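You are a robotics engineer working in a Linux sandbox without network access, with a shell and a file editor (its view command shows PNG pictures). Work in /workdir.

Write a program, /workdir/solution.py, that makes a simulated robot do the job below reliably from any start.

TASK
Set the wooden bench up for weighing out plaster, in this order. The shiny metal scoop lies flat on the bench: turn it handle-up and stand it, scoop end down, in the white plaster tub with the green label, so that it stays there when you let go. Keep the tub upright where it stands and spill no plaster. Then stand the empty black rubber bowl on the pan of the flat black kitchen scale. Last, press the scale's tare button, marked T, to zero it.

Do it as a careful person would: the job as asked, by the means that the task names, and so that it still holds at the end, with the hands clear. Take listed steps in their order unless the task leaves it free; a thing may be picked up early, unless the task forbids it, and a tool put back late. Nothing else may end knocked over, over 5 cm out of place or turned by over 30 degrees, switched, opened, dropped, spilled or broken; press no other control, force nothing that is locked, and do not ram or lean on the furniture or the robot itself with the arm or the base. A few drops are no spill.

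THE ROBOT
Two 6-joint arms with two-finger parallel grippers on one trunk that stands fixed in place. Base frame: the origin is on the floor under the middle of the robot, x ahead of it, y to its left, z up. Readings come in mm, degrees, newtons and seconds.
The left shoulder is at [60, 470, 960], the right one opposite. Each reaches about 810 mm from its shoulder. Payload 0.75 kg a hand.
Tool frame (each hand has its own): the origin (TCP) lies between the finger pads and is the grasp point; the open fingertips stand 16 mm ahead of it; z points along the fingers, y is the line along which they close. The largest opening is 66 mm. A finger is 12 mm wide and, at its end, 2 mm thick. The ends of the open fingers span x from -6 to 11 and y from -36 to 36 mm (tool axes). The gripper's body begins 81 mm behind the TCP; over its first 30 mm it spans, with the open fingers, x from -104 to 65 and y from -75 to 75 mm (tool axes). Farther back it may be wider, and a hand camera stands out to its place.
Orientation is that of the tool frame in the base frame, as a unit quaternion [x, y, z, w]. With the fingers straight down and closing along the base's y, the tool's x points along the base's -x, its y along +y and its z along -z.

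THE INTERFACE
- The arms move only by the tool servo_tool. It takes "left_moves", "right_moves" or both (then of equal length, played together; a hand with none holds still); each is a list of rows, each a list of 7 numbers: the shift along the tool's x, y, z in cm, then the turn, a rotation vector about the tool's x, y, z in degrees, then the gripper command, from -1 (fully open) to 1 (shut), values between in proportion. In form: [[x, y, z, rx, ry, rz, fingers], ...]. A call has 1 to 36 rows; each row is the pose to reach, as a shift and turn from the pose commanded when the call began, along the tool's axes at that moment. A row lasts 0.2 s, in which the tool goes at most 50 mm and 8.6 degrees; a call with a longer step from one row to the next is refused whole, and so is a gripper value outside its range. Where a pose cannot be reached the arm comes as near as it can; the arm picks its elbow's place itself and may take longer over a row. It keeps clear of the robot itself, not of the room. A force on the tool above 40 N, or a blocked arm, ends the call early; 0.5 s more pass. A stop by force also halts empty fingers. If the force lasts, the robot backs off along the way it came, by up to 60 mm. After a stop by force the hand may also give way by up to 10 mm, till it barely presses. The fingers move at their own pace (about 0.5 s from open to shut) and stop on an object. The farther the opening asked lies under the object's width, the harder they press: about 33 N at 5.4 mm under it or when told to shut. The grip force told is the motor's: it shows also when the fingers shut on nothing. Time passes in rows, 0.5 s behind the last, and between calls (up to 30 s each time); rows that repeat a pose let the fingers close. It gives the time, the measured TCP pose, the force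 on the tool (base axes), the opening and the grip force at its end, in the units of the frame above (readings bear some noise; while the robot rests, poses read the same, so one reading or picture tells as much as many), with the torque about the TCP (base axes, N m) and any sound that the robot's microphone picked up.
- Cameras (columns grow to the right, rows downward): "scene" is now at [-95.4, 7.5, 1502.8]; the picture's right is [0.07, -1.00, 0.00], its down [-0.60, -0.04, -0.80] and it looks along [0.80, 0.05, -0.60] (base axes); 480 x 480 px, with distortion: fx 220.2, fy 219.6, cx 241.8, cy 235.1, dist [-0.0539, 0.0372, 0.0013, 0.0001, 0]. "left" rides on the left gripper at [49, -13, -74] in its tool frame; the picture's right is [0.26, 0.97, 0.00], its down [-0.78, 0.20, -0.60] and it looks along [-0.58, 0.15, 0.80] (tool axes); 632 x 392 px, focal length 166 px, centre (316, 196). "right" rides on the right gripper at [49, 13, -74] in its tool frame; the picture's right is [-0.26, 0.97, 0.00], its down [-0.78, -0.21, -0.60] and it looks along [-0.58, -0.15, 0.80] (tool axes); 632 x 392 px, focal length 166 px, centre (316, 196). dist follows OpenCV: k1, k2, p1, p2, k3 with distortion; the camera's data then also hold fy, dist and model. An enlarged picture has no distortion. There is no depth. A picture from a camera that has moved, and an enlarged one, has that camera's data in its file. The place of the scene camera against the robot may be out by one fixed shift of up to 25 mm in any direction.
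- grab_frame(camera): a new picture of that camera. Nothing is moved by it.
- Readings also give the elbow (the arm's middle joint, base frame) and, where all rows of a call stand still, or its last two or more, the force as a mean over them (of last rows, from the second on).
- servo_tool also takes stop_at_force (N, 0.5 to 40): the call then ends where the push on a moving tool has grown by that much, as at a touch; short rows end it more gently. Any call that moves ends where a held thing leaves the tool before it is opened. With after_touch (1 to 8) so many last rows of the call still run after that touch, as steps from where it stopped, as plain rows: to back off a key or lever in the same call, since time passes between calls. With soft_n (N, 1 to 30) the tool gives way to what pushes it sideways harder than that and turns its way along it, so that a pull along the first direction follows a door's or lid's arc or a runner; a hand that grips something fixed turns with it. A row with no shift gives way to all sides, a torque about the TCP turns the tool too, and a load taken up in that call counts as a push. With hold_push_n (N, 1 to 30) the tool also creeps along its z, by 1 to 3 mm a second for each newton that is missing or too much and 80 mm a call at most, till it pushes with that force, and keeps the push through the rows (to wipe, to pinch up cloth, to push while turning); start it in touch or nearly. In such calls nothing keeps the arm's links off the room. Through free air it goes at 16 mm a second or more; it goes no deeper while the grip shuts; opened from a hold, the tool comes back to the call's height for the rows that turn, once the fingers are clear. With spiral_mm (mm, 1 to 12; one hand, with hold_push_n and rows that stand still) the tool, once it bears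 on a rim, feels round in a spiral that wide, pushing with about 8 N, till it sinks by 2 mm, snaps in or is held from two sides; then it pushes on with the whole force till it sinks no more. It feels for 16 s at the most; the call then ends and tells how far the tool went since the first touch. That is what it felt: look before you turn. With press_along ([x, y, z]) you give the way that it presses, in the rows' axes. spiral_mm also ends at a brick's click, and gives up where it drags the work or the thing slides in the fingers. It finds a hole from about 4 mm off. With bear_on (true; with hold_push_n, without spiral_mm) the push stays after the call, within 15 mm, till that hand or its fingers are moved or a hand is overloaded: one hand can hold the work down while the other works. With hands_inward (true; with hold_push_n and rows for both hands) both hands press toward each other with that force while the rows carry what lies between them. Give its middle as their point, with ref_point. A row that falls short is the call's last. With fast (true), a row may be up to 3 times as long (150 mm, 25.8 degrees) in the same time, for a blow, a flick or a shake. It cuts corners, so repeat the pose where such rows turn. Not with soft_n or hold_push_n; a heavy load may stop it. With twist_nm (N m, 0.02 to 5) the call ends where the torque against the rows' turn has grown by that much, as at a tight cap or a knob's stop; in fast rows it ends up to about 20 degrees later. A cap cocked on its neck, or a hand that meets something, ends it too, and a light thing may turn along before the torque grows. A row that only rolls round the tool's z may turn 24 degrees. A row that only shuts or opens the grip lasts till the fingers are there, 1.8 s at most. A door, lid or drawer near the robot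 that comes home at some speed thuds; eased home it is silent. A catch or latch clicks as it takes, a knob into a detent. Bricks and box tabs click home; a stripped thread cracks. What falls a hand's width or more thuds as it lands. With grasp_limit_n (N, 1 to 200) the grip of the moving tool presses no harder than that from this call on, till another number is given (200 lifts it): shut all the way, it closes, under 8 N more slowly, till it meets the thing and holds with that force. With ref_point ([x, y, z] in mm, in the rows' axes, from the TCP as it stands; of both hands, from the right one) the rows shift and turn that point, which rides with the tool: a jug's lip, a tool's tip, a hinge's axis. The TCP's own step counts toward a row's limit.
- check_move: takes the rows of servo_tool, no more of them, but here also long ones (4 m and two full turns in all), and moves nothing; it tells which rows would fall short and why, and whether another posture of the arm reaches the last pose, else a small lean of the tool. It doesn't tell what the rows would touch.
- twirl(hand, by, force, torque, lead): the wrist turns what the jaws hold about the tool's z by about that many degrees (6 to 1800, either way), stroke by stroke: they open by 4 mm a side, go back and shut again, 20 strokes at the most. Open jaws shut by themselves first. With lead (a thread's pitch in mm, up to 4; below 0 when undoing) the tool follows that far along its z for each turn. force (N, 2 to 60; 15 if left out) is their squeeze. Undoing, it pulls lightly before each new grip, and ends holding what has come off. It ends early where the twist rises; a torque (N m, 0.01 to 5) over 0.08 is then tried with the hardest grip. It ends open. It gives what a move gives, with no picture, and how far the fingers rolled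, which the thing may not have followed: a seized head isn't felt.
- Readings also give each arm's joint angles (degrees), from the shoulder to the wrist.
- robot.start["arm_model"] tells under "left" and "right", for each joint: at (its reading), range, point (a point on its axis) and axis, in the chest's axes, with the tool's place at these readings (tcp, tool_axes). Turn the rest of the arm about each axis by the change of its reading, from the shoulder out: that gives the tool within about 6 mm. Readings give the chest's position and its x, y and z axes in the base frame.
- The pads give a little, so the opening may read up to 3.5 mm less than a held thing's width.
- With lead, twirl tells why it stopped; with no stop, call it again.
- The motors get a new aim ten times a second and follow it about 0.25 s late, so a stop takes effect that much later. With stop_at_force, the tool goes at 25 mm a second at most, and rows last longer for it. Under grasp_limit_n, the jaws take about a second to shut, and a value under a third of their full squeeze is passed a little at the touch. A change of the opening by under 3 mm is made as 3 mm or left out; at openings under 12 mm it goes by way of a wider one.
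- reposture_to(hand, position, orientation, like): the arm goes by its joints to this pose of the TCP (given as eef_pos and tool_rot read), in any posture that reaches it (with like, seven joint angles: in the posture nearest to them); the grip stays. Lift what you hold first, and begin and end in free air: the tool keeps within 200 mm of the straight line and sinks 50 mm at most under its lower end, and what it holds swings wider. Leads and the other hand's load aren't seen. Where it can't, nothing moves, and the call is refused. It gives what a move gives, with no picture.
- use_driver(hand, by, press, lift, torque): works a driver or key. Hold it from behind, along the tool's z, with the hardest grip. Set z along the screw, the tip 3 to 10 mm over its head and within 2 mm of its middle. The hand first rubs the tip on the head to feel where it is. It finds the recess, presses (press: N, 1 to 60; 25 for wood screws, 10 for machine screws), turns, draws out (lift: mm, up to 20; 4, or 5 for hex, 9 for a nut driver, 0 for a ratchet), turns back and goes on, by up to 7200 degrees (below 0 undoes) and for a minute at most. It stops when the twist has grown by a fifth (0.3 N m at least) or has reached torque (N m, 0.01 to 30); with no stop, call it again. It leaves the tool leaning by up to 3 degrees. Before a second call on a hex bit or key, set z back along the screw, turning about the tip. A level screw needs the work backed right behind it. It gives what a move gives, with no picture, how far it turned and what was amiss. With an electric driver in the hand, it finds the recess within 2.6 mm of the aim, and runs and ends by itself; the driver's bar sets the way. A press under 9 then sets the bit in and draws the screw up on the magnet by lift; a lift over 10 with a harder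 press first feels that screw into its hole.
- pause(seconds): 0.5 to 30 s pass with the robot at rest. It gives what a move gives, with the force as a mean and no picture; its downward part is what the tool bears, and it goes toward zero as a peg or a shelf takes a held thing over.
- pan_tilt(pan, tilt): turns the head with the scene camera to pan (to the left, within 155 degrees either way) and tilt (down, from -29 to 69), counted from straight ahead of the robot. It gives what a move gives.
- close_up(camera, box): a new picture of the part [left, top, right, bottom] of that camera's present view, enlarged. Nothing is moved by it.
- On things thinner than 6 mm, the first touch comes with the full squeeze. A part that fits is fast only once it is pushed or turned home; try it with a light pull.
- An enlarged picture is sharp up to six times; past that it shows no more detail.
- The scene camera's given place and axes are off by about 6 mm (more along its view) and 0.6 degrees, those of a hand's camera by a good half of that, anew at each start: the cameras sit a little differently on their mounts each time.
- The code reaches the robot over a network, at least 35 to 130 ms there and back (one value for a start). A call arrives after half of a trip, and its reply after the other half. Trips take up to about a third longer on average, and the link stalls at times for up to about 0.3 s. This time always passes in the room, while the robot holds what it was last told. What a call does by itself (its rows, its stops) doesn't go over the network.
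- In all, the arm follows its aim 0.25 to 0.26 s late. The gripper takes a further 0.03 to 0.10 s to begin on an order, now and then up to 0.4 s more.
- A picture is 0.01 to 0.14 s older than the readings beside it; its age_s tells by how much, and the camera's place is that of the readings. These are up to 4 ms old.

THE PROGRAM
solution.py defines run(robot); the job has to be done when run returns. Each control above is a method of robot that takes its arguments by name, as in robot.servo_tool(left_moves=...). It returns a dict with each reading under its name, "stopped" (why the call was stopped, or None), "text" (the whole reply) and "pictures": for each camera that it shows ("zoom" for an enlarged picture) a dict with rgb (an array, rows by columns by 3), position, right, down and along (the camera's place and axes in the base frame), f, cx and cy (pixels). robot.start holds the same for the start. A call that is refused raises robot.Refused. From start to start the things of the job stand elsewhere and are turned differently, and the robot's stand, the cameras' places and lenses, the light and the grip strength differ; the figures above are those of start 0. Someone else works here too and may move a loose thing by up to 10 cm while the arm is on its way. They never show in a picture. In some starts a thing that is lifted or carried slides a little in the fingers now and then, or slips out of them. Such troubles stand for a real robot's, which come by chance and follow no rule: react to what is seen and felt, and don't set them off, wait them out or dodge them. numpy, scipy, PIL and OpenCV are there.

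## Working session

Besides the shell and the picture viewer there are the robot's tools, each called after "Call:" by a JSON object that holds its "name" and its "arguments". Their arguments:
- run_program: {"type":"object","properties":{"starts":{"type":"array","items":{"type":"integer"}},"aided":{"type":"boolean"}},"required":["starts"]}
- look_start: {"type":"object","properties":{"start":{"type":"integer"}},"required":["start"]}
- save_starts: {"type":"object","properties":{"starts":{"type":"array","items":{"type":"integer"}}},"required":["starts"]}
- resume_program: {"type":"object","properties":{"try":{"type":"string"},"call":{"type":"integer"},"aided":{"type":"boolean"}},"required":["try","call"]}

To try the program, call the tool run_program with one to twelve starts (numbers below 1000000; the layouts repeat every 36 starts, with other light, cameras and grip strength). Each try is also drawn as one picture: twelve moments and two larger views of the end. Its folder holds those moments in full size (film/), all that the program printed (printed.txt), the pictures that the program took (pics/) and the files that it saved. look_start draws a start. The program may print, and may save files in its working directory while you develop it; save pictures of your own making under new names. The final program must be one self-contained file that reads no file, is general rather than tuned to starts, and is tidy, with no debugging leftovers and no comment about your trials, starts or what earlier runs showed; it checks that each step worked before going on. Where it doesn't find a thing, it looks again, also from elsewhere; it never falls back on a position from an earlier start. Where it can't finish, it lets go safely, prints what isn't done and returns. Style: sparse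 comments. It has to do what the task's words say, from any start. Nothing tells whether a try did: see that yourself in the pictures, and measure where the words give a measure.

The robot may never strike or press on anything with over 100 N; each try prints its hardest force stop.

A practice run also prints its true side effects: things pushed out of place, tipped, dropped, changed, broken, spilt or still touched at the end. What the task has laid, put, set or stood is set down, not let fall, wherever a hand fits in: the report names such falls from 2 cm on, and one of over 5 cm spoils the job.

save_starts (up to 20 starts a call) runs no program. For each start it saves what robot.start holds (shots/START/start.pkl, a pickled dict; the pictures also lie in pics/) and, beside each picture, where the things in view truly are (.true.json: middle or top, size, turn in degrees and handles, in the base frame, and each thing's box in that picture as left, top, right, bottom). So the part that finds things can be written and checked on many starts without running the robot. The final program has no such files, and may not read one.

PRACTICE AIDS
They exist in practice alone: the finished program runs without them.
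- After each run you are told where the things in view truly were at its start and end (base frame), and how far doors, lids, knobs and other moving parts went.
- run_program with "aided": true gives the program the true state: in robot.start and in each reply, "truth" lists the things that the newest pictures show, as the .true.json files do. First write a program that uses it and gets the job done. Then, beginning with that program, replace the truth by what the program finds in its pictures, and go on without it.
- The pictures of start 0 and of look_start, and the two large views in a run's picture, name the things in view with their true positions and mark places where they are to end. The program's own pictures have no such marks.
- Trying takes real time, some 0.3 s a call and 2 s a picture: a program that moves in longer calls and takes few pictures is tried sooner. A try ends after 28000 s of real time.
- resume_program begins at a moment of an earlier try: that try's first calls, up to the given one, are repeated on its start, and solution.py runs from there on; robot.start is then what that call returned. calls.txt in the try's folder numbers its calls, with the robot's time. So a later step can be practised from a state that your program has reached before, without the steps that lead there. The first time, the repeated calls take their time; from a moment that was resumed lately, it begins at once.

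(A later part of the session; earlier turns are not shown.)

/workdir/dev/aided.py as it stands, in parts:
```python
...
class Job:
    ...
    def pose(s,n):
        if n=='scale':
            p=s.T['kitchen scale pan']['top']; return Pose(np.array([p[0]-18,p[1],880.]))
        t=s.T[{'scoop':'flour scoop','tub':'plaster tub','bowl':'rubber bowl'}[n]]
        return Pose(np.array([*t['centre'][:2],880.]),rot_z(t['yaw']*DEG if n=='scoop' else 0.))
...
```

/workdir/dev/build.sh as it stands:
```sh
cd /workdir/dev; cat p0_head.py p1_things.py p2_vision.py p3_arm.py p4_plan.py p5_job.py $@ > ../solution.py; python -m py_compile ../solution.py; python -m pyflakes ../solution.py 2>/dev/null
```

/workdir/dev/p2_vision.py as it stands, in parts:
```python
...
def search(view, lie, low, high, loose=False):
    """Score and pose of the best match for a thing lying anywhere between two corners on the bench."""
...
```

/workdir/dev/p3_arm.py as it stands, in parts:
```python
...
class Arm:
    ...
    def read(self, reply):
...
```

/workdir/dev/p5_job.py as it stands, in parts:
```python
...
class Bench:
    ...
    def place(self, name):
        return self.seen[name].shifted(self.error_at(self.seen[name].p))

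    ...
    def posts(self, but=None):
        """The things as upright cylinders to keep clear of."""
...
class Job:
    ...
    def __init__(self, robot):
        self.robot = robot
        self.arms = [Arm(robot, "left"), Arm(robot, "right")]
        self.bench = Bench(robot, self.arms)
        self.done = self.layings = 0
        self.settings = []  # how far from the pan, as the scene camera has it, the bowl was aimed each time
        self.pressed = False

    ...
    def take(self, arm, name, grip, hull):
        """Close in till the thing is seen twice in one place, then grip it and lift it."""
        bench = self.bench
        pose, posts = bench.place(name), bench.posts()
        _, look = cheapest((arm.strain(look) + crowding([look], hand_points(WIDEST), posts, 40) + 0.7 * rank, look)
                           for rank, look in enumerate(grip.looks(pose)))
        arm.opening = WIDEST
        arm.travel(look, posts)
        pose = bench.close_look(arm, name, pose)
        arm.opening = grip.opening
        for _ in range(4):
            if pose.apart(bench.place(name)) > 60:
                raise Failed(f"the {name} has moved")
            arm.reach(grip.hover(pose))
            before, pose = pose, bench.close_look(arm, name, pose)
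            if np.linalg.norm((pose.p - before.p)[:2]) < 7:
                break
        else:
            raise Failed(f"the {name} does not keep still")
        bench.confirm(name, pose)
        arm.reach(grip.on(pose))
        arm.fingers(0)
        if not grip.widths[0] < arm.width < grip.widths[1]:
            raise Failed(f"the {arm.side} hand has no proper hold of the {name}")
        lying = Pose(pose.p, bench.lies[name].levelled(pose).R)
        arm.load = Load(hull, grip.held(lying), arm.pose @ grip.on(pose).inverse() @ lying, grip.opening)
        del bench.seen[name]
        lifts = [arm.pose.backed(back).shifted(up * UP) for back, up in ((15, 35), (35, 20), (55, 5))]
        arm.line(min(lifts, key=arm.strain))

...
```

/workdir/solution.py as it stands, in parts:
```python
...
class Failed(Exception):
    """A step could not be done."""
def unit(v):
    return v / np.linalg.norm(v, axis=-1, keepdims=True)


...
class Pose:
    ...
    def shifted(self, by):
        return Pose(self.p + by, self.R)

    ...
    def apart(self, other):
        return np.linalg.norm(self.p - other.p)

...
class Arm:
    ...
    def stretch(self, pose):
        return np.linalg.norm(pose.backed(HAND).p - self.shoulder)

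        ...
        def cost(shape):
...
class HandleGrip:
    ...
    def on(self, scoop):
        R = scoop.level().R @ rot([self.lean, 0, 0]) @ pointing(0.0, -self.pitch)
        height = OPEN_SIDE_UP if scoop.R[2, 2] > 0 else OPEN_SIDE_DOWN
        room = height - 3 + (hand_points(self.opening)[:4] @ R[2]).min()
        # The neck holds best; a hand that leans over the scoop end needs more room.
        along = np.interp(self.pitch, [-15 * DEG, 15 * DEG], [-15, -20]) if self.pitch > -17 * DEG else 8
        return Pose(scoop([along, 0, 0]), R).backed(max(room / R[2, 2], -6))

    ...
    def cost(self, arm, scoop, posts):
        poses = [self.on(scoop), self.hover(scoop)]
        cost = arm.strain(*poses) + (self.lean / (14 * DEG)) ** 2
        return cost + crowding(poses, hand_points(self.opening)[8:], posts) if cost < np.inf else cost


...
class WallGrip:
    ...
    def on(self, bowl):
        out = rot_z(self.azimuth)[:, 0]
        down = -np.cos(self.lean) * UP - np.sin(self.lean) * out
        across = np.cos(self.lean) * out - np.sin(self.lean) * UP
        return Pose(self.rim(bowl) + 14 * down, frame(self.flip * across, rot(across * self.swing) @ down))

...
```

View /tmp/s387.png

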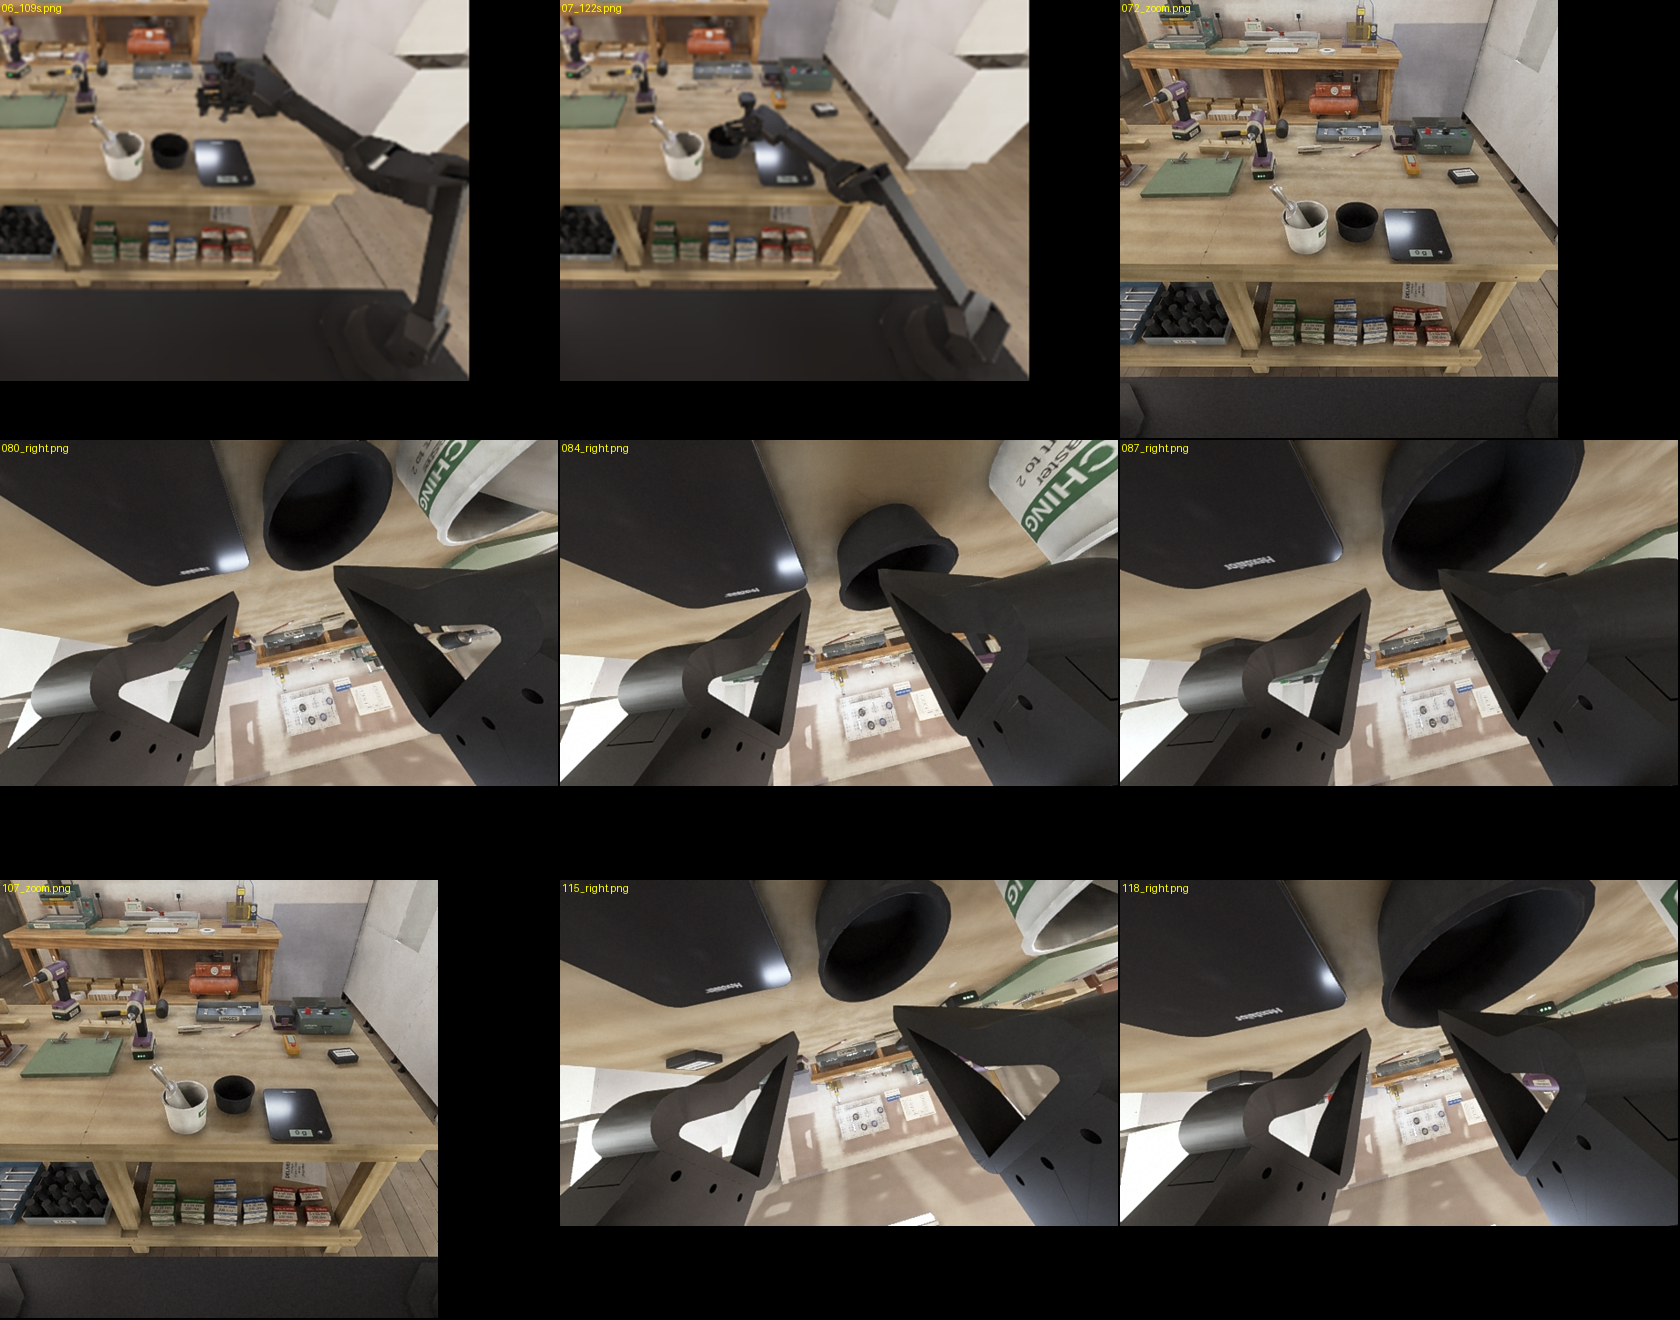

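```bash
cd /workdir && sed -n 828,940p solution.py; grep -n "^LONGEST\|LONGEST =\|LONGEST," solution.py; sed -n 659,692p solution.py
```

```text
class Bench:
    """Where the things are, as the cameras tell it."""

    def __init__(self, robot, arms):
        self.robot, self.arms = robot, arms
        self.seen, self.lies = {}, {}  # in the scene camera's own reckoning
        self.errors = {}  # where a hand's camera has shown how far that is out
        self.missed = None  # where a hand's camera has just looked in vain
        self.scoop_in_tub = False
        self.scene = None

    def steady(self):
        """Let the arms come to rest and read where they are."""
        reply = self.robot.pause(seconds=0.6)
        for arm in self.arms:
            arm.read(reply)

    def view(self, reply, name):
        picture = reply["pictures"][name]
        axes = np.array([picture[axis] for axis in ("right", "down", "along")], float).T
        return View(picture, Pose(np.array(picture["position"], float), axes),
                    np.ones(picture["rgb"].shape[:2], np.float32))

    def whole(self, camera):
        return self.view(self.robot.grab_frame(camera=camera), camera)

    def zoom(self, camera, box):
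        return self.view(self.robot.close_up(camera=camera, box=box), "zoom")

    def scene_at(self, pose):
        return self.zoom("scene", self.scene.box(pose(rings((165, 0), (165, 70)))))

    def from_hand(self, arm):
        self.steady()
        return self.whole(arm.side).behind(map(arm.pose, finger_parts(arm.width)))

    def error_at(self, point):
        if not self.errors:
            return np.zeros(3)
        places, errors = zip(*self.errors.values())
        return np.average(errors, 0, 1 / (30 + np.linalg.norm(np.array(places) - point, axis=1)) ** 2)

    def place(self, name):
        return self.seen[name].shifted(self.error_at(self.seen[name].p))

    def confirm(self, name, pose):
        """Take over what a hand's camera has measured: as the scene camera's error, or else as a move."""
        lying = self.lies[name].levelled(pose)
        if lying.apart(self.place(name)) < (30 if self.errors else 50):
            self.errors[name] = (self.seen[name].p, lying.p - self.seen[name].p)
        self.seen[name] = lying.shifted(-self.error_at(self.seen[name].p))

    def posts(self, but=None):
        """The things as upright cylinders to keep clear of."""
        at_large = "scoop" not in self.seen and not any(arm.load for arm in self.arms)
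        sizes = {"tub": ([0, 0, 0], 80, 230) if self.scoop_in_tub or at_large else ([0, 0, 0], RIM_RADIUS, TUB_HEIGHT),
                 "bowl": ([0, 0, 0], RIM_RADIUS, BOWL_HEIGHT), "scoop": ([-65, 0, 0], 105, 20),
                 "scale": ([0, 0, 0], 115, SCALE_HEIGHT)}
        return [(*self.place(name)(middle)[:2], radius, self.seen[name].p[2] + height)
                for name, (middle, radius, height) in sizes.items() if name in self.seen and name != but]

    def masks(self, name, where):
        """The other things, as far as they could be taken for this one or hide it."""
        others = {"scoop": ("scale", "tub", "bowl"), "bowl": ("tub",), "scale": ("bowl",), "tub": ()}[name]
        return [part for other in others if other in self.seen for part in self.lies[other].parts(where(other))]

    def search_scene(self, view, name):
        """Find the thing in a view of the whole bench, and check it in an enlarged one."""
        self.seen.pop(name, None)
        masks = self.masks(name, self.seen.get)
        _, lead = best(search(view.behind(masks), lie, WORK_LOW, WORK_HIGH) for lie in LIES[name])
        near, lies = self.scene_at(lead).behind(masks), LIES[name]
        if name == "bowl" and "scale" in self.seen and lead.apart(self.seen["scale"]) < 125:
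            lies = [BOWL_ON_PAN]
        score, pose, lie = best((*settle(near, lie, lead, 15.0, least=0.7), lie) for lie in lies)
        if score > lie.sure and not (self.missed and pose.apart(self.missed) < 20):
            self.seen[name], self.lies[name] = lie.levelled(pose), lie

    def survey(self, *names):
        if self.scene is None:
            self.robot.pan_tilt(pan=0, tilt=42)
            self.scene = self.whole("scene")
        corners = [(x, y, BENCH_Z) for x in (WORK_LOW[0], WORK_HIGH[0]) for y in (WORK_LOW[1], WORK_HIGH[1])]
        view = self.zoom("scene", self.scene.box(np.array(corners)))
        for name in names:
            self.search_scene(view, name)
        self.missed = None

    def search_from(self, arm, names):
        """Look over the arm's half of the bench with its hand's camera."""
        middle = np.array([380, arm.shoulder[1] / 2, BENCH_Z + 340])
        arm.opening = WIDEST
        arm.travel(Pose(middle, pointing(0.0, 33 * DEG)), self.posts())
        view = self.from_hand(arm)
        low, high = np.maximum(WORK_LOW, middle[:2] - 360), np.minimum(WORK_HIGH, middle[:2] + 420)
        for name in names:
            masked = view.behind(part + 18 * unit(part - part.mean(0)) for part in self.masks(name, self.place))
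            score, pose, lie = best((*search(masked, lie, low, high, True), lie) for lie in LIES[name])
            if score > lie.sure + 0.05:
                self.seen[name], self.lies[name] = lie.levelled(pose).shifted(-self.error_at(pose.p)), lie

    def close_look(self, arm, name, near):
        """The thing's pose as the hand's camera has it, sought round a pose."""
        view, lie = self.from_hand(arm).behind(self.masks(name, self.place)), self.lies[name]
        score, pose = best(settle(view, lie, near, within, True, 0.3) for within in (18.0, 8.0))
        if score < lie.sure + 0.15:
            score, pose = best([(score, pose), search(view, lie, near.p - 120, near.p + 120, True)])
        if score < lie.sure:
            self.missed = self.seen[name]
            raise Failed(f"the {arm.side} hand does not see the {name}")
        return pose


353:LONGEST = 598.0  # from the shoulder to the wrist
@dataclass
class HandleGrip:
    """A grip on the lying scoop's handle, pitched toward the scoop end and leaning about the handle."""
    pitch: float
    lean: float = 0.0
    widths = (9.0, 24.0)

    @property
    def opening(self):
        return float(np.interp(abs(self.lean), [0, 35 * DEG], [50, 36]))

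    def on(self, scoop):
        R = scoop.level().R @ rot([self.lean, 0, 0]) @ pointing(0.0, -self.pitch)
        height = OPEN_SIDE_UP if scoop.R[2, 2] > 0 else OPEN_SIDE_DOWN
        room = height - 3 + (hand_points(self.opening)[:4] @ R[2]).min()
        # The neck holds best; a hand that leans over the scoop end needs more room.
        along = np.interp(self.pitch, [-15 * DEG, 15 * DEG], [-15, -20]) if self.pitch > -17 * DEG else 8
        return Pose(scoop([along, 0, 0]), R).backed(max(room / R[2, 2], -6))

    def held(self, scoop):
        return self.on(scoop).inverse() @ scoop

    def hover(self, scoop):
        return self.on(scoop).shifted(-52 * replace(self, pitch=max(self.pitch, 0)).on(scoop).R[:, 2])

    def looks(self, scoop):
        return [self.hover(scoop).backed(back).shifted(-ahead * scoop.R[:, 0])
                for back in (40, 20, 60) for ahead in (70, 40, 0)]

    def cost(self, arm, scoop, posts):
        poses = [self.on(scoop), self.hover(scoop)]
        cost = arm.strain(*poses) + (self.lean / (14 * DEG)) ** 2
        return cost + crowding(poses, hand_points(self.opening)[8:], posts) if cost < np.inf else cost
```

```bash
cd /workdir && python3 - <<'E'
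import glob,re,numpy as np
num=r'\[([^\]]*)\]'
out=[]
for f in sorted(glob.glob('runs/03[0-47]_*/log.txt')):
    first=None;truth=None;name=None;moved=0;t0=None;worst=None
    last_truth={}
    lines=open(f).read().split('\n')
    seq=[]
    for l in lines:
        if ' pic ' in l:
            for n in('scoop','bowl'):
                m=re.search(n+r' \(\[([^\]]*)\]',l)
                if m: 
                    v=np.array([float(x) for x in m.group(1).split(',')])
                    if 'survey' in l or 'search' in l: last_truth['s'+n]=v
                    last_truth[n]=v
        m=re.search(r'fit \d+ close_look:(\w+)<take:\w+\S* \w+ ([\d.]+) '+num+' d '+num,l)
        if m:
            n=m.group(1);p=np.array(m.group(3).split(),float);d=np.array(m.group(4).split(),float)
            seq.append((n,float(m.group(2)),p,d,np.linalg.norm(last_truth.get(n,0)-last_truth.get('s'+n,0))))
        elif seq and ('fingers<take' in l or 'park' in l):
            prior=seq[0][2]-seq[0][3]
            s=seq[-1]
            out.append((f[5:18],s[0],np.linalg.norm((s[2]-prior)[:2]),np.linalg.norm(s[2]-prior),s[4]));seq=[]
still=[o for o in out if o[4]<3]
print(len(out),len(still))
for n in('scoop','bowl'):
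    a=np.array([o[2:4] for o in still if o[1]==n]);print(n,len(a),np.percentile(a,[50,90,97,100],axis=0).round(0).T)
print([ (o[0],o[1],round(o[2]),round(o[4])) for o in out if o[4]>=3])
print([ (o[0],o[1],round(o[2])) for o in still if o[2]>22])
E
```

```text
145 135
scoop 85 [[ 9. 83. 88. 93.]
 [10. 83. 88. 94.]]
bowl 50 [[ 8. 15. 27. 42.]
 [ 9. 18. 27. 43.]]
[('031_start79/l', 'bowl', 33, 30), ('031_start96/l', 'bowl', 47, 68), ('032_start94/l', 'scoop', 25, 95), ('032_start97/l', 'scoop', 9, 93), ('033_start110/', 'scoop', 7, 62), ('033_start116/', 'bowl', 22, 95), ('034_start147/', 'scoop', 1, 67), ('034_start154/', 'bowl', 40, 100), ('034_start155/', 'scoop', 12, 103), ('034_start160/', 'scoop', 8, 65)]
[('030_start55/l', 'bowl', 42), ('030_start55/l', 'bowl', 27), ('031_start94/l', 'scoop', 62), ('031_start94/l', 'scoop', 73), ('031_start94/l', 'scoop', 93), ('031_start94/l', 'scoop', 86), ('031_start94/l', 'scoop', 65), ('031_start94/l', 'scoop', 67), ('031_start94/l', 'scoop', 87), ('031_start94/l', 'scoop', 89), ('031_start94/l', 'scoop', 84), ('031_start94/l', 'scoop', 89), ('031_start94/l', 'scoop', 86), ('031_start94/l', 'scoop', 81), ('031_start94/l', 'scoop', 85), ('031_start94/l', 'scoop', 84), ('032_start106/', 'scoop', 35), ('033_start116/', 'bowl', 27), ('033_start116/', 'bowl', 24)]
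```

```bash
cd /workdir/dev && python3 - <<'E'
s=open('p5_job.py').read()
def rep(a,b):
    global s
    assert s.count(a)==1,a
    s=s.replace(a,b)
rep("self.done = self.layings = 0","self.done = self.layings = self.replans = 0")
rep("""        pose, posts = bench.place(name), bench.posts()
        _, look =""","""        pose, posts = bench.place(name), bench.posts()
        planned = grip.cost(arm, pose, bench.posts(name))
        _, look =""")
rep("""            if pose.apart(bench.place(name)) > 60:
                raise Failed(f"the {name} has moved")
""","""            shift = pose.apart(bench.place(name))
            if shift > 60:
                raise Failed(f"the {name} has moved")
            if shift > 25 and self.replans < 2 and grip.cost(arm, pose, bench.posts(name)) > planned + 8:
                self.replans += 1
                raise Failed(f"the {name} has moved and needs another grip")
""")
open('p5_job.py','w').write(s)
E
cat > fake_shift.py <<'E'

_set_bowl = Job.set_bowl
def set_bowl(self):
    if not hasattr(self, 'faked'):
        self.faked = True
        b = self.bench
        b.seen['bowl'] = b.seen['bowl'].shifted(45 * unit((self.arms[1].shoulder - b.seen['bowl'].p) * [1, 1, 0]) * [1, 0.3, 0] / 0.86)
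    _set_bowl(self)
Job.set_bowl = set_bowl
_take = Job.take
def take(self, arm, name, grip, hull):
    p = self.bench.place(name)
    print('take', name, arm.side, 'stretch', round(arm.stretch(grip.on(p))), 'cost', round(grip.cost(arm, p, self.bench.posts(name)), 1))
    _take(self, arm, name, grip, hull)
    print('   held, stretch', round(arm.stretch(arm.pose)))
Job.take = take
E
sh build.sh; cp ../solution.py final_v2.py; diff final_v1.py final_v2.py; sh build.sh spy.py fake_shift.py
```

```text
999c999
<         self.done = self.layings = 0
---
>         self.done = self.layings = self.replans = 0
1031a1032
>         planned = grip.cost(arm, pose, bench.posts(name))
1039c1040,1041
<             if pose.apart(bench.place(name)) > 60:
---
>             shift = pose.apart(bench.place(name))
>             if shift > 60:
1040a1043,1045
>             if shift > 25 and self.replans < 2 and grip.cost(arm, pose, bench.posts(name)) > planned + 8:
>                 self.replans += 1
>                 raise Failed(f"the {name} has moved and needs another grip")
```

Call:
{"name": "run_program", "arguments": {"starts": [423,398,429,412], "aided": true}}

```text
start 423: the program ran to its end; ended at 204 s after 125 calls; force stops 0; side effects: none; picture: runs/039_start423/film.png
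truly, at the start (base frame, mm): flour scoop middle [560.0, 278.0, 901.0], turned -124.0 degrees; plaster tub middle [540.0, 86.0, 930.0], turned 0.0 degrees; rubber bowl middle [586.0, -58.0, 910.0], turned -4.0 degrees; kitchen scale pan top [578.0, -230.0, 898.0], turned -90.0 degrees; kitchen scale tare button middle [474.0, -285.0, 899.0], slid to -0.0 (shut 0.0, open 2.0); kitchen scale middle [560.0, -230.0, 889.0], turned -90.0 degrees
truly, at the end (base frame, mm): flour scoop middle [533.0, 115.0, 986.0], turned 108.0 degrees; plaster tub middle [540.0, 87.0, 930.0], turned 1.0 degrees; rubber bowl middle [567.0, -226.0, 928.0], turned 10.0 degrees; kitchen scale tare button middle [474.0, -285.0, 899.0], slid to -0.0 (shut 0.0, open 2.0)
truly, parts that move: kitchen scale tare button slides from 0 (shut) to 2 (open) mm: -0 at the start, -0 to 2 on the way, -0 at the end; laser measure key slides from 0 (shut) to 4 (open) mm: -0 at the start, -0 to -0 on the way, -0 at the end; cordless driver chuck turns from 0 (shut) to 360 (open) degrees: -0 at the start, -0 to -0 on the way, -0 at the end; cordless driver trigger slides from 0 (shut) to 8 (open) mm: -0 at the start, -0 to -0 on the way, -0 at the end; cordless driver direction switch turns from 0 (shut) to 90 (open) degrees: 0 at the start, 0 to 0 on the way, 0 at the end
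take scoop left stretch 455 cost 7.1
   held, stretch 466
take bowl right stretch 551 cost 0.7
Trouble: the bowl has moved and needs another grip.
take bowl right stretch 558 cost 1.5
   held, stretch 561
Done.
calls 125 pics 44 clock 184.4 cpu 27

start 398: the program ran to its end; ended at 313 s after 184 calls; force stops 0; side effects: none; picture: runs/039_start398/film.png
truly, at the start (base frame, mm): flour scoop middle [676.0, 365.0, 901.0], turned 113.0 degrees; plaster tub middle [692.0, 133.0, 930.0], turned 177.0 degrees; rubber bowl middle [615.0, -67.0, 910.0], turned 94.0 degrees; kitchen scale pan top [628.0, -230.0, 898.0], turned -90.0 degrees
truly, at the end (base frame, mm): flour scoop middle [668.0, 153.0, 987.0], turned 143.0 degrees; plaster tub middle [692.0, 133.0, 930.0], turned 177.0 degrees; rubber bowl middle [622.0, -245.0, 928.0], turned 30.0 degrees; kitchen scale tare button middle [524.0, -285.0, 899.0], slid to -0.0 (shut 0.0, open 2.0)
truly, parts that move: kitchen scale tare button slides from 0 (shut) to 2 (open) mm: -0 at the start, -0 to 2 on the way, -0 at the end; laser measure key slides from 0 (shut) to 4 (open) mm: -0 at the start, -0 to -0 on the way, -0 at the end; cordless driver chuck turns from 0 (shut) to 360 (open) degrees: -0 at the start, -0 to -0 on the way, -0 at the end; cordless driver trigger slides from 0 (shut) to 8 (open) mm: -0 at the start, -0 to -0 on the way, -0 at the end; cordless driver direction switch turns from 0 (shut) to 90 (open) degrees: 0 at the start, 0 to 0 on the way, 0 at the end; third hinge screw slides from 0 (shut) to 10 (open) mm: 0 at the start, 0 to 0 on the way, 0 at the end; second hinge screw slides from 0 (shut) to 10 (open) mm: 0 at the start, 0 to 0 on the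 way, 0 at the end; first hinge screw slides from 0 (shut) to 10 (open) mm: 0 at the start, 0 to 0 on the way, 0 at the end
take scoop left stretch 560 cost 0.5
Trouble: the scoop has moved.
take scoop left stretch 572 cost 6.8
   held, stretch 552
take scoop left stretch 531 cost 0.0
   held, stretch 544
take bowl right stretch 561 cost 1.1
Trouble: the bowl has moved and needs another grip.
take bowl right stretch 558 cost 2.2
   held, stretch 552
Done.
calls 184 pics 63 clock 293.4 cpu 41

start 429: the program ran to its end; ended at 212 s after 126 calls; force stops 0; side effects: none; picture: runs/039_start429/film.png
truly, at the start (base frame, mm): flour scoop middle [668.0, 281.0, 901.0], turned 130.0 degrees; plaster tub middle [626.0, 71.0, 930.0], turned 68.0 degrees; rubber bowl middle [672.0, -111.0, 910.0], turned 80.0 degrees; kitchen scale pan top [628.0, -280.0, 898.0], turned -90.0 degrees
truly, at the end (base frame, mm): flour scoop middle [607.0, 93.0, 982.0], turned 126.0 degrees; plaster tub middle [626.0, 71.0, 930.0], turned 68.0 degrees; rubber bowl middle [646.0, -272.0, 928.0], turned 46.0 degrees; kitchen scale pan top [628.0, -280.0, 898.0], turned -90.0 degrees; kitchen scale tare button middle [524.0, -335.0, 899.0], slid to -0.0 (shut 0.0, open 2.0)
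truly, parts that move: kitchen scale tare button slides from 0 (shut) to 2 (open) mm: -0 at the start, -0 to 2 on the way, -0 at the end; laser measure key slides from 0 (shut) to 4 (open) mm: -0 at the start, -0 to -0 on the way, -0 at the end; cordless driver chuck turns from 0 (shut) to 360 (open) degrees: -0 at the start, -0 to -0 on the way, -0 at the end; cordless driver trigger slides from 0 (shut) to 8 (open) mm: -0 at the start, -0 to -0 on the way, -0 at the end; cordless driver direction switch turns from 0 (shut) to 90 (open) degrees: 0 at the start, 0 to 0 on the way, 0 at the end
take scoop left stretch 560 cost 0.1
   held, stretch 560
take bowl right stretch 564 cost 1.7
Trouble: the bowl has moved and needs another grip.
take bowl right stretch 565 cost 3.5
   held, stretch 554
Done.
calls 126 pics 43 clock 193.3 cpu 26

start 412: the program ran to its end; ended at 216 s after 127 calls; force stops 0; side effects: none; picture: runs/039_start412/film.png
truly, at the start (base frame, mm): flour scoop middle [678.0, 250.0, 901.0], turned -179.0 degrees; plaster tub middle [624.0, 79.0, 930.0], turned 25.0 degrees; rubber bowl middle [660.0, -110.0, 910.0], turned 94.0 degrees; kitchen scale pan top [678.0, -280.0, 898.0], turned -90.0 degrees
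truly, at the end (base frame, mm): flour scoop middle [607.0, 103.0, 983.0], turned 119.0 degrees; plaster tub middle [624.0, 79.0, 930.0], turned 25.0 degrees; rubber bowl middle [671.0, -291.0, 928.0], turned 62.0 degrees; kitchen scale tare button middle [574.0, -335.0, 899.0], slid to -0.0 (shut 0.0, open 2.0)
truly, parts that move: kitchen scale tare button slides from 0 (shut) to 2 (open) mm: -0 at the start, -0 to 2 on the way, -0 at the end; cordless driver chuck turns from 0 (shut) to 360 (open) degrees: -0 at the start, -0 to -0 on the way, -0 at the end; cordless driver trigger slides from 0 (shut) to 8 (open) mm: -0 at the start, -0 to -0 on the way, -0 at the end; cordless driver direction switch turns from 0 (shut) to 90 (open) degrees: 0 at the start, 0 to 0 on the way, 0 at the end; laser measure key slides from 0 (shut) to 4 (open) mm: -0 at the start, -0 to -0 on the way, -0 at the end
take scoop left stretch 567 cost 0.3
   held, stretch 559
take bowl right stretch 556 cost 1.5
Trouble: the bowl has moved and needs another grip.
take bowl right stretch 565 cost 2.7
   held, stretch 558
Done.
calls 127 pics 44 clock 197.9 cpu 27
```

```bash
cd /workdir/dev && sh build.sh; cmp ../solution.py final_v2.py && md5sum ../solution.py && grep -c "DEV ONLY\|faked\|pickle\|open(" ../solution.py; awk 'length>120' ../solution.py | wc -l; ls ../runs | sed 's/.*start//' | sort -n | uniq | awk '$1>=500' | tr '\n' ' '
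```

```text
6791c118d6d9fbabd4f2a2f5b84de680  ../solution.py
0
0
```

Call:
{"name": "run_program", "arguments": {"starts": [7227,7201,7204,7207,7210,7213,7216,7219,7222,7225,7231,7234]}}

```text
start 7227: the program ran to its end; ended at 273 s after 159 calls; force stops 0; side effects: none; picture: runs/040_start7227/film.png
truly, at the start (base frame, mm): flour scoop middle [560.0, 278.0, 901.0], turned -124.0 degrees; plaster tub middle [540.0, 86.0, 930.0], turned 0.0 degrees; rubber bowl middle [586.0, -58.0, 910.0], turned -4.0 degrees; kitchen scale pan top [578.0, -230.0, 898.0], turned -90.0 degrees; kitchen scale tare button middle [474.0, -285.0, 899.0], slid to -0.0 (shut 0.0, open 2.0); kitchen scale middle [560.0, -230.0, 889.0], turned -90.0 degrees
truly, at the end (base frame, mm): flour scoop middle [530.0, 114.0, 985.0], turned 113.0 degrees; plaster tub middle [540.0, 87.0, 930.0], turned 0.0 degrees; rubber bowl middle [575.0, -227.0, 928.0], turned 10.0 degrees; kitchen scale tare button middle [474.0, -285.0, 899.0], slid to -0.0 (shut 0.0, open 2.0)
truly, parts that move: kitchen scale tare button slides from 0 (shut) to 2 (open) mm: -0 at the start, -0 to 2 on the way, -0 at the end; cordless driver chuck turns from 0 (shut) to 360 (open) degrees: -0 at the start, -0 to -0 on the way, -0 at the end; cordless driver trigger slides from 0 (shut) to 8 (open) mm: -0 at the start, -0 to -0 on the way, -0 at the end; fourth hinge screw slides from 0 (shut) to 10 (open) mm: 0 at the start, 0 to 0 on the way, 0 at the end; third hinge screw slides from 0 (shut) to 10 (open) mm: 0 at the start, 0 to 0 on the way, 0 at the end; cordless driver direction switch turns from 0 (shut) to 90 (open) degrees: 0 at the start, 0 to 0 on the way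, 0 at the end; laser measure key slides from 0 (shut) to 4 (open) mm: -0 at the start, -0 to -0 on the way, -0 at the end
Trouble: the scoop has moved.
Done.

start 7201: the program ran to its end; ended at 299 s after 166 calls; force stops 0; side effects: none; picture: runs/040_start7201/film.png
truly, at the start (base frame, mm): flour scoop middle [529.0, 300.0, 901.0], turned -146.0 degrees; plaster tub middle [612.0, 102.0, 930.0], turned 119.0 degrees; rubber bowl middle [612.0, -90.0, 910.0], turned -50.0 degrees; kitchen scale pan top [578.0, -280.0, 898.0], turned -90.0 degrees; kitchen scale middle [560.0, -280.0, 889.0], turned -90.0 degrees
truly, at the end (base frame, mm): flour scoop middle [591.0, 124.0, 985.0], turned 121.0 degrees; plaster tub middle [611.0, 102.0, 930.0], turned 119.0 degrees; rubber bowl middle [580.0, -287.0, 928.0], turned -85.0 degrees; kitchen scale tare button middle [474.0, -335.0, 899.0], slid to -0.0 (shut 0.0, open 2.0)
truly, parts that move: kitchen scale tare button slides from 0 (shut) to 2 (open) mm: -0 at the start, -0 to 2 on the way, -0 at the end; laser measure key slides from 0 (shut) to 4 (open) mm: -0 at the start, -0 to -0 on the way, -0 at the end; cordless driver chuck turns from 0 (shut) to 360 (open) degrees: -0 at the start, -0 to -0 on the way, -0 at the end; cordless driver trigger slides from 0 (shut) to 8 (open) mm: -0 at the start, -0 to -0 on the way, -0 at the end; cordless driver direction switch turns from 0 (shut) to 90 (open) degrees: 0 at the start, 0 to 0 on the way, 0 at the end; fourth hinge screw slides from 0 (shut) to 10 (open) mm: 0 at the start, 0 to 0 on the way, 0 at the end; third hinge screw slides from 0 (shut) to 10 (open) mm: 0 at the start, 0 to 0 on the way, 0 at the end
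Trouble: the scoop has moved.
Trouble: the left hand has lost its hold.
Done.

start 7204: the program ran to its end; ended at 195 s after 112 calls; force stops 0; side effects: none; picture: runs/040_start7204/film.png
truly, at the start (base frame, mm): flour scoop middle [553.0, 371.0, 901.0], turned 150.0 degrees; plaster tub middle [640.0, 176.0, 930.0], turned 125.0 degrees; rubber bowl middle [528.0, 0.0, 910.0], turned 157.0 degrees; kitchen scale pan top [578.0, -180.0, 898.0], turned -90.0 degrees; kitchen scale tare button middle [474.0, -235.0, 899.0], slid to -0.0 (shut 0.0, open 2.0); kitchen scale middle [560.0, -180.0, 889.0], turned -90.0 degrees
truly, at the end (base frame, mm): flour scoop middle [619.0, 196.0, 985.0], turned 132.0 degrees; plaster tub middle [640.0, 176.0, 930.0], turned 125.0 degrees; rubber bowl middle [586.0, -181.0, 928.0], turned 150.0 degrees; kitchen scale tare button middle [474.0, -235.0, 899.0], slid to -0.0 (shut 0.0, open 2.0)
truly, parts that move: kitchen scale tare button slides from 0 (shut) to 2 (open) mm: -0 at the start, -0 to 2 on the way, -0 at the end; laser measure key slides from 0 (shut) to 4 (open) mm: -0 at the start, -0 to -0 on the way, -0 at the end; cordless driver chuck turns from 0 (shut) to 360 (open) degrees: -0 at the start, -0 to -0 on the way, -0 at the end; cordless driver trigger slides from 0 (shut) to 8 (open) mm: -0 at the start, -0 to -0 on the way, -0 at the end; cordless driver direction switch turns from 0 (shut) to 90 (open) degrees: 0 at the start, 0 to 0 on the way, 0 at the end
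Done.

start 7207: the program ran to its end; ended at 203 s after 108 calls; force stops 0; side effects: none; picture: runs/040_start7207/film.png
truly, at the start (base frame, mm): flour scoop middle [598.0, 343.0, 901.0], turned 166.0 degrees; plaster tub middle [530.0, 177.0, 930.0], turned 90.0 degrees; rubber bowl middle [595.0, 17.0, 910.0], turned -71.0 degrees; kitchen scale pan top [578.0, -180.0, 898.0], turned -90.0 degrees
truly, at the end (base frame, mm): flour scoop middle [510.0, 199.0, 982.0], turned 111.0 degrees; plaster tub middle [529.0, 177.0, 930.0], turned 89.0 degrees; rubber bowl middle [575.0, -175.0, 928.0], turned -117.0 degrees; kitchen scale tare button middle [474.0, -235.0, 899.0], slid to -0.0 (shut 0.0, open 2.0)
truly, parts that move: kitchen scale tare button slides from 0 (shut) to 2 (open) mm: -0 at the start, -0 to 2 on the way, -0 at the end; laser measure key slides from 0 (shut) to 4 (open) mm: -0 at the start, -0 to -0 on the way, -0 at the end; cordless driver chuck turns from 0 (shut) to 360 (open) degrees: -0 at the start, -0 to -0 on the way, -0 at the end; cordless driver trigger slides from 0 (shut) to 8 (open) mm: -0 at the start, -0 to -0 on the way, -0 at the end
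Done.

start 7210: the program ran to its end; ended at 236 s after 137 calls; force stops 0; side effects: none; picture: runs/040_start7210/film.png
truly, at the start (base frame, mm): flour scoop middle [564.0, 406.0, 901.0], turned -62.0 degrees; plaster tub middle [496.0, 176.0, 930.0], turned -176.0 degrees; rubber bowl middle [641.0, -51.0, 910.0], turned 21.0 degrees; kitchen scale pan top [578.0, -230.0, 898.0], turned -90.0 degrees; kitchen scale tare button middle [474.0, -285.0, 899.0], slid to -0.0 (shut 0.0, open 2.0); kitchen scale middle [560.0, -230.0, 889.0], turned -90.0 degrees
truly, at the end (base frame, mm): flour scoop middle [481.0, 203.0, 985.0], turned 114.0 degrees; plaster tub middle [496.0, 176.0, 930.0], turned -176.0 degrees; rubber bowl middle [577.0, -234.0, 928.0], turned -22.0 degrees; kitchen scale tare button middle [474.0, -285.0, 899.0], slid to -0.0 (shut 0.0, open 2.0)
truly, parts that move: kitchen scale tare button slides from 0 (shut) to 2 (open) mm: -0 at the start, -0 to 2 on the way, -0 at the end; laser measure key slides from 0 (shut) to 4 (open) mm: -0 at the start, -0 to -0 on the way, -0 at the end; cordless driver chuck turns from 0 (shut) to 360 (open) degrees: -0 at the start, -0 to -0 on the way, -0 at the end; cordless driver trigger slides from 0 (shut) to 8 (open) mm: -0 at the start, -0 to -0 on the way, -0 at the end; cordless driver direction switch turns from 0 (shut) to 90 (open) degrees: 0 at the start, 0 to 0 on the way, 0 at the end; third hinge screw slides from 0 (shut) to 10 (open) mm: 0 at the start, 0 to 0 on the way, 0 at the end; second hinge screw slides from 0 (shut) to 10 (open) mm: 0 at the start, 0 to 0 on the way, 0 at the end
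Done.

start 7213: the program ran to its end; ended at 576 s after 314 calls; force stops 1, the hardest at 46 N; side effects: none; picture: runs/040_start7213/film.png
truly, at the start (base frame, mm): flour scoop middle [529.0, 417.0, 901.0], turned -136.0 degrees; plaster tub middle [690.0, 111.0, 930.0], turned 119.0 degrees; rubber bowl middle [512.0, 45.0, 910.0], turned -169.0 degrees; kitchen scale pan top [578.0, -180.0, 898.0], turned -90.0 degrees; kitchen scale tare button middle [474.0, -235.0, 899.0], slid to -0.0 (shut 0.0, open 2.0); kitchen scale middle [560.0, -180.0, 889.0], turned -90.0 degrees
truly, at the end (base frame, mm): flour scoop middle [665.0, 127.0, 985.0], turned 147.0 degrees; plaster tub middle [690.0, 111.0, 930.0], turned 118.0 degrees; rubber bowl middle [575.0, -176.0, 928.0], turned -153.0 degrees; kitchen scale tare button middle [474.0, -235.0, 899.0], slid to -0.0 (shut 0.0, open 2.0)
truly, parts that move: kitchen scale tare button slides from 0 (shut) to 2 (open) mm: -0 at the start, -0 to 2 on the way, -0 at the end; laser measure key slides from 0 (shut) to 4 (open) mm: -0 at the start, -0 to -0 on the way, -0 at the end; cordless driver chuck turns from 0 (shut) to 360 (open) degrees: -0 at the start, -0 to -0 on the way, -0 at the end; cordless driver trigger slides from 0 (shut) to 8 (open) mm: -0 at the start, -0 to -0 on the way, -0 at the end; cordless driver direction switch turns from 0 (shut) to 90 (open) degrees: 0 at the start, 0 to 0 on the way, 0 at the end
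Trouble: the scoop has turned in the fingers.
Trouble: the scoop has turned in the fingers.
Trouble: the left hand has lost its hold.
Trouble: the scoop does not stand in the tub.
Trouble: the scoop has turned in the fingers.
Trouble: the scoop has turned in the fingers.
Done.

start 7216: the program ran to its end; ended at 292 s after 166 calls; force stops 0; side effects: none; picture: runs/040_start7216/film.png
truly, at the start (base frame, mm): flour scoop middle [678.0, 250.0, 901.0], turned -179.0 degrees; plaster tub middle [624.0, 79.0, 930.0], turned 25.0 degrees; rubber bowl middle [660.0, -110.0, 910.0], turned 94.0 degrees; kitchen scale pan top [678.0, -280.0, 898.0], turned -90.0 degrees
truly, at the end (base frame, mm): flour scoop middle [606.0, 102.0, 982.0], turned 131.0 degrees; plaster tub middle [624.0, 80.0, 930.0], turned 25.0 degrees; rubber bowl middle [677.0, -296.0, 928.0], turned 58.0 degrees; kitchen scale tare button middle [574.0, -335.0, 899.0], slid to -0.0 (shut 0.0, open 2.0)
truly, parts that move: kitchen scale tare button slides from 0 (shut) to 2 (open) mm: -0 at the start, -0 to 2 on the way, -0 at the end; laser measure key slides from 0 (shut) to 4 (open) mm: -0 at the start, -0 to -0 on the way, -0 at the end; cordless driver chuck turns from 0 (shut) to 360 (open) degrees: -0 at the start, -0 to -0 on the way, -0 at the end; cordless driver trigger slides from 0 (shut) to 8 (open) mm: -0 at the start, -0 to -0 on the way, -0 at the end; cordless driver direction switch turns from 0 (shut) to 90 (open) degrees: 0 at the start, 0 to 0 on the way, 0 at the end; fourth hinge screw slides from 0 (shut) to 10 (open) mm: 0 at the start, 0 to 0 on the way, 0 at the end; third hinge screw slides from 0 (shut) to 10 (open) mm: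 0 at the start, 0 to 0 on the way, 0 at the end
Trouble: the scoop has moved.
Done.

start 7219: the program ran to its end; ended at 259 s after 146 calls; force stops 0; side effects: none; picture: runs/040_start7219/film.png
truly, at the start (base frame, mm): flour scoop middle [654.0, 406.0, 901.0], turned 25.0 degrees; plaster tub middle [612.0, 238.0, 930.0], turned 84.0 degrees; rubber bowl middle [630.0, 34.0, 910.0], turned -115.0 degrees; kitchen scale pan top [628.0, -180.0, 898.0], turned -90.0 degrees
truly, at the end (base frame, mm): flour scoop middle [593.0, 261.0, 985.0], turned 119.0 degrees; plaster tub middle [612.0, 238.0, 930.0], turned 84.0 degrees; rubber bowl middle [632.0, -195.0, 928.0], turned 174.0 degrees; kitchen scale tare button middle [524.0, -235.0, 899.0], slid to -0.0 (shut 0.0, open 2.0)
truly, parts that move: kitchen scale tare button slides from 0 (shut) to 2 (open) mm: -0 at the start, -0 to 2 on the way, -0 at the end; laser measure key slides from 0 (shut) to 4 (open) mm: -0 at the start, -0 to -0 on the way, -0 at the end; cordless driver chuck turns from 0 (shut) to 360 (open) degrees: -0 at the start, -0 to -0 on the way, -0 at the end; cordless driver trigger slides from 0 (shut) to 8 (open) mm: -0 at the start, -0 to -0 on the way, -0 at the end; cordless driver direction switch turns from 0 (shut) to 90 (open) degrees: 0 at the start, 0 to 0 on the way, 0 at the end; fourth hinge screw slides from 0 (shut) to 10 (open) mm: 0 at the start, 0 to 0 on the way, 0 at the end; third hinge screw slides from 0 (shut) to 10 (open) mm: 0 at the start, 0 to 0 on the way, 0 at the end; second hinge screw slides from 0 (shut) to 10 (open) mm: 0 at the start, 0 to 0 on the way, 0 at the end
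Done.

start 7222: the program ran to its end; ended at 193 s after 114 calls; force stops 0; side effects: none; picture: runs/040_start7222/film.png
truly, at the start (base frame, mm): flour scoop middle [661.0, 253.0, 901.0], turned -168.0 degrees; plaster tub middle [525.0, 95.0, 930.0], turned -105.0 degrees; rubber bowl middle [563.0, -74.0, 910.0], turned 147.0 degrees; kitchen scale pan top [578.0, -280.0, 898.0], turned -90.0 degrees; kitchen scale middle [560.0, -280.0, 889.0], turned -90.0 degrees
truly, at the end (base frame, mm): flour scoop middle [507.0, 118.0, 985.0], turned 130.0 degrees; plaster tub middle [525.0, 95.0, 930.0], turned -105.0 degrees; rubber bowl middle [567.0, -281.0, 928.0], turned 170.0 degrees; kitchen scale tare button middle [474.0, -335.0, 899.0], slid to -0.0 (shut 0.0, open 2.0)
truly, parts that move: kitchen scale tare button slides from 0 (shut) to 2 (open) mm: -0 at the start, -0 to 2 on the way, -0 at the end; laser measure key slides from 0 (shut) to 4 (open) mm: -0 at the start, -0 to -0 on the way, -0 at the end; cordless driver chuck turns from 0 (shut) to 360 (open) degrees: -0 at the start, -0 to -0 on the way, -0 at the end; cordless driver trigger slides from 0 (shut) to 8 (open) mm: -0 at the start, -0 to -0 on the way, -0 at the end; cordless driver direction switch turns from 0 (shut) to 90 (open) degrees: 0 at the start, 0 to 0 on the way, 0 at the end
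Done.

start 7225: the program ran to its end; ended at 242 s after 134 calls; force stops 0; side effects: none; picture: runs/040_start7225/film.png
truly, at the start (base frame, mm): flour scoop middle [577.0, 357.0, 901.0], turned 140.0 degrees; plaster tub middle [625.0, 89.0, 930.0], turned 61.0 degrees; rubber bowl middle [556.0, -106.0, 910.0], turned 94.0 degrees; kitchen scale pan top [628.0, -280.0, 898.0], turned -90.0 degrees; kitchen scale middle [610.0, -280.0, 889.0], turned -90.0 degrees
truly, at the end (base frame, mm): flour scoop middle [605.0, 112.0, 984.0], turned 124.0 degrees; plaster tub middle [625.0, 89.0, 930.0], turned 61.0 degrees; rubber bowl middle [622.0, -287.0, 928.0], turned 85.0 degrees; kitchen scale tare button middle [524.0, -335.0, 899.0], slid to -0.0 (shut 0.0, open 2.0)
truly, parts that move: kitchen scale tare button slides from 0 (shut) to 2 (open) mm: -0 at the start, -0 to 2 on the way, -0 at the end; laser measure key slides from 0 (shut) to 4 (open) mm: -0 at the start, -0 to -0 on the way, -0 at the end; cordless driver chuck turns from 0 (shut) to 360 (open) degrees: -0 at the start, -0 to -0 on the way, -0 at the end; cordless driver trigger slides from 0 (shut) to 8 (open) mm: -0 at the start, -0 to -0 on the way, -0 at the end; cordless driver direction switch turns from 0 (shut) to 90 (open) degrees: 0 at the start, 0 to 0 on the way, 0 at the end
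Trouble: the scoop has moved.
Done.

start 7231: the program ran to its end; ended at 999 s after 516 calls; force stops 0; side effects: none; picture: runs/040_start7231/film.png
truly, at the start (base frame, mm): flour scoop middle [654.0, 398.0, 901.0], turned -78.0 degrees; plaster tub middle [731.0, 159.0, 930.0], turned 0.0 degrees; rubber bowl middle [652.0, -46.0, 910.0], turned -9.0 degrees; kitchen scale pan top [628.0, -230.0, 898.0], turned -90.0 degrees
truly, at the end (base frame, mm): flour scoop middle [624.0, 383.0, 901.0], turned -69.0 degrees; plaster tub middle [731.0, 159.0, 930.0], turned 0.0 degrees; rubber bowl middle [652.0, -46.0, 910.0], turned -9.0 degrees; kitchen scale pan top [628.0, -230.0, 898.0], turned -90.0 degrees
truly, parts that move: kitchen scale tare button slides from 0 (shut) to 2 (open) mm: -0 at the start, -0 to -0 on the way, -0 at the end; laser measure key slides from 0 (shut) to 4 (open) mm: -0 at the start, -0 to -0 on the way, -0 at the end; cordless driver chuck turns from 0 (shut) to 360 (open) degrees: -0 at the start, -0 to -0 on the way, -0 at the end; fourth hinge screw slides from 0 (shut) to 10 (open) mm: 0 at the start, 0 to 0 on the way, 0 at the end; third hinge screw slides from 0 (shut) to 10 (open) mm: 0 at the start, 0 to 0 on the way, 0 at the end; cordless driver direction switch turns from 0 (shut) to 90 (open) degrees: 0 at the start, 0 to 0 on the way, 0 at the end; second hinge screw slides from 0 (shut) to 10 (open) mm: 0 at the start, 0 to 0 on the way, 0 at the end; cordless driver trigger slides from 0 (shut) to 8 (open) mm: -0 at the start, -0 to -0 on the way, -0 at the end
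Trouble: there is no place to lay the scoop down for a better grip.
Trouble: there is no place to lay the scoop down for a better grip.
Trouble: there is no place to lay the scoop down for a better grip.
Trouble: there is no place to lay the scoop down for a better grip.
Trouble: there is no place to lay the scoop down for a better grip.
Trouble: there is no place to lay the scoop down for a better grip.
Trouble: there is no place to lay the scoop down for a better grip.
Trouble: there is no place to lay the scoop down for a better grip.
Trouble: there is no place to lay the scoop down for a better grip.
Trouble: there is no place to lay the scoop down for a better grip.
Trouble: there is no place to lay the scoop down for a better grip.
Trouble: there is no place to lay the scoop down for a better grip.
Trouble: there is no place to lay the scoop down for a better grip.
Trouble: there is no place to lay the scoop down for a better grip.
Trouble: there is no place to lay the scoop down for a better grip.
Trouble: there is no place to lay the scoop down for a better grip.
Not done: stand the scoop in the tub; stand the bowl on the scale; tare the scale.

start 7234: the program ran to its end; ended at 251 s after 140 calls; force stops 0; side effects: none; picture: runs/040_start7234/film.png
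truly, at the start (base frame, mm): flour scoop middle [616.0, 333.0, 901.0], turned -61.0 degrees; plaster tub middle [586.0, 93.0, 930.0], turned 62.0 degrees; rubber bowl middle [606.0, -93.0, 910.0], turned 1.0 degrees; kitchen scale pan top [628.0, -280.0, 898.0], turned -90.0 degrees
truly, at the end (base frame, mm): flour scoop middle [571.0, 119.0, 986.0], turned 130.0 degrees; plaster tub middle [586.0, 93.0, 930.0], turned 62.0 degrees; rubber bowl middle [621.0, -272.0, 928.0], turned 5.0 degrees; kitchen scale tare button middle [524.0, -335.0, 899.0], slid to -0.0 (shut 0.0, open 2.0)
truly, parts that move: kitchen scale tare button slides from 0 (shut) to 2 (open) mm: -0 at the start, -0 to 2 on the way, -0 at the end; laser measure key slides from 0 (shut) to 4 (open) mm: -0 at the start, -0 to -0 on the way, -0 at the end; cordless driver chuck turns from 0 (shut) to 360 (open) degrees: -0 at the start, -0 to -0 on the way, -0 at the end; cordless driver trigger slides from 0 (shut) to 8 (open) mm: -0 at the start, -0 to -0 on the way, -0 at the end; fourth hinge screw slides from 0 (shut) to 10 (open) mm: 0 at the start, 0 to 0 on the way, 0 at the end; third hinge screw slides from 0 (shut) to 10 (open) mm: 0 at the start, 0 to 0 on the way, 0 at the end; second hinge screw slides from 0 (shut) to 10 (open) mm: 0 at the start, 0 to 0 on the way, 0 at the end; cordless driver direction switch turns from 0 (shut) to 90 (open) degrees: 0 at the start, 0 to 0 on the way, 0 at the end
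Done.
```

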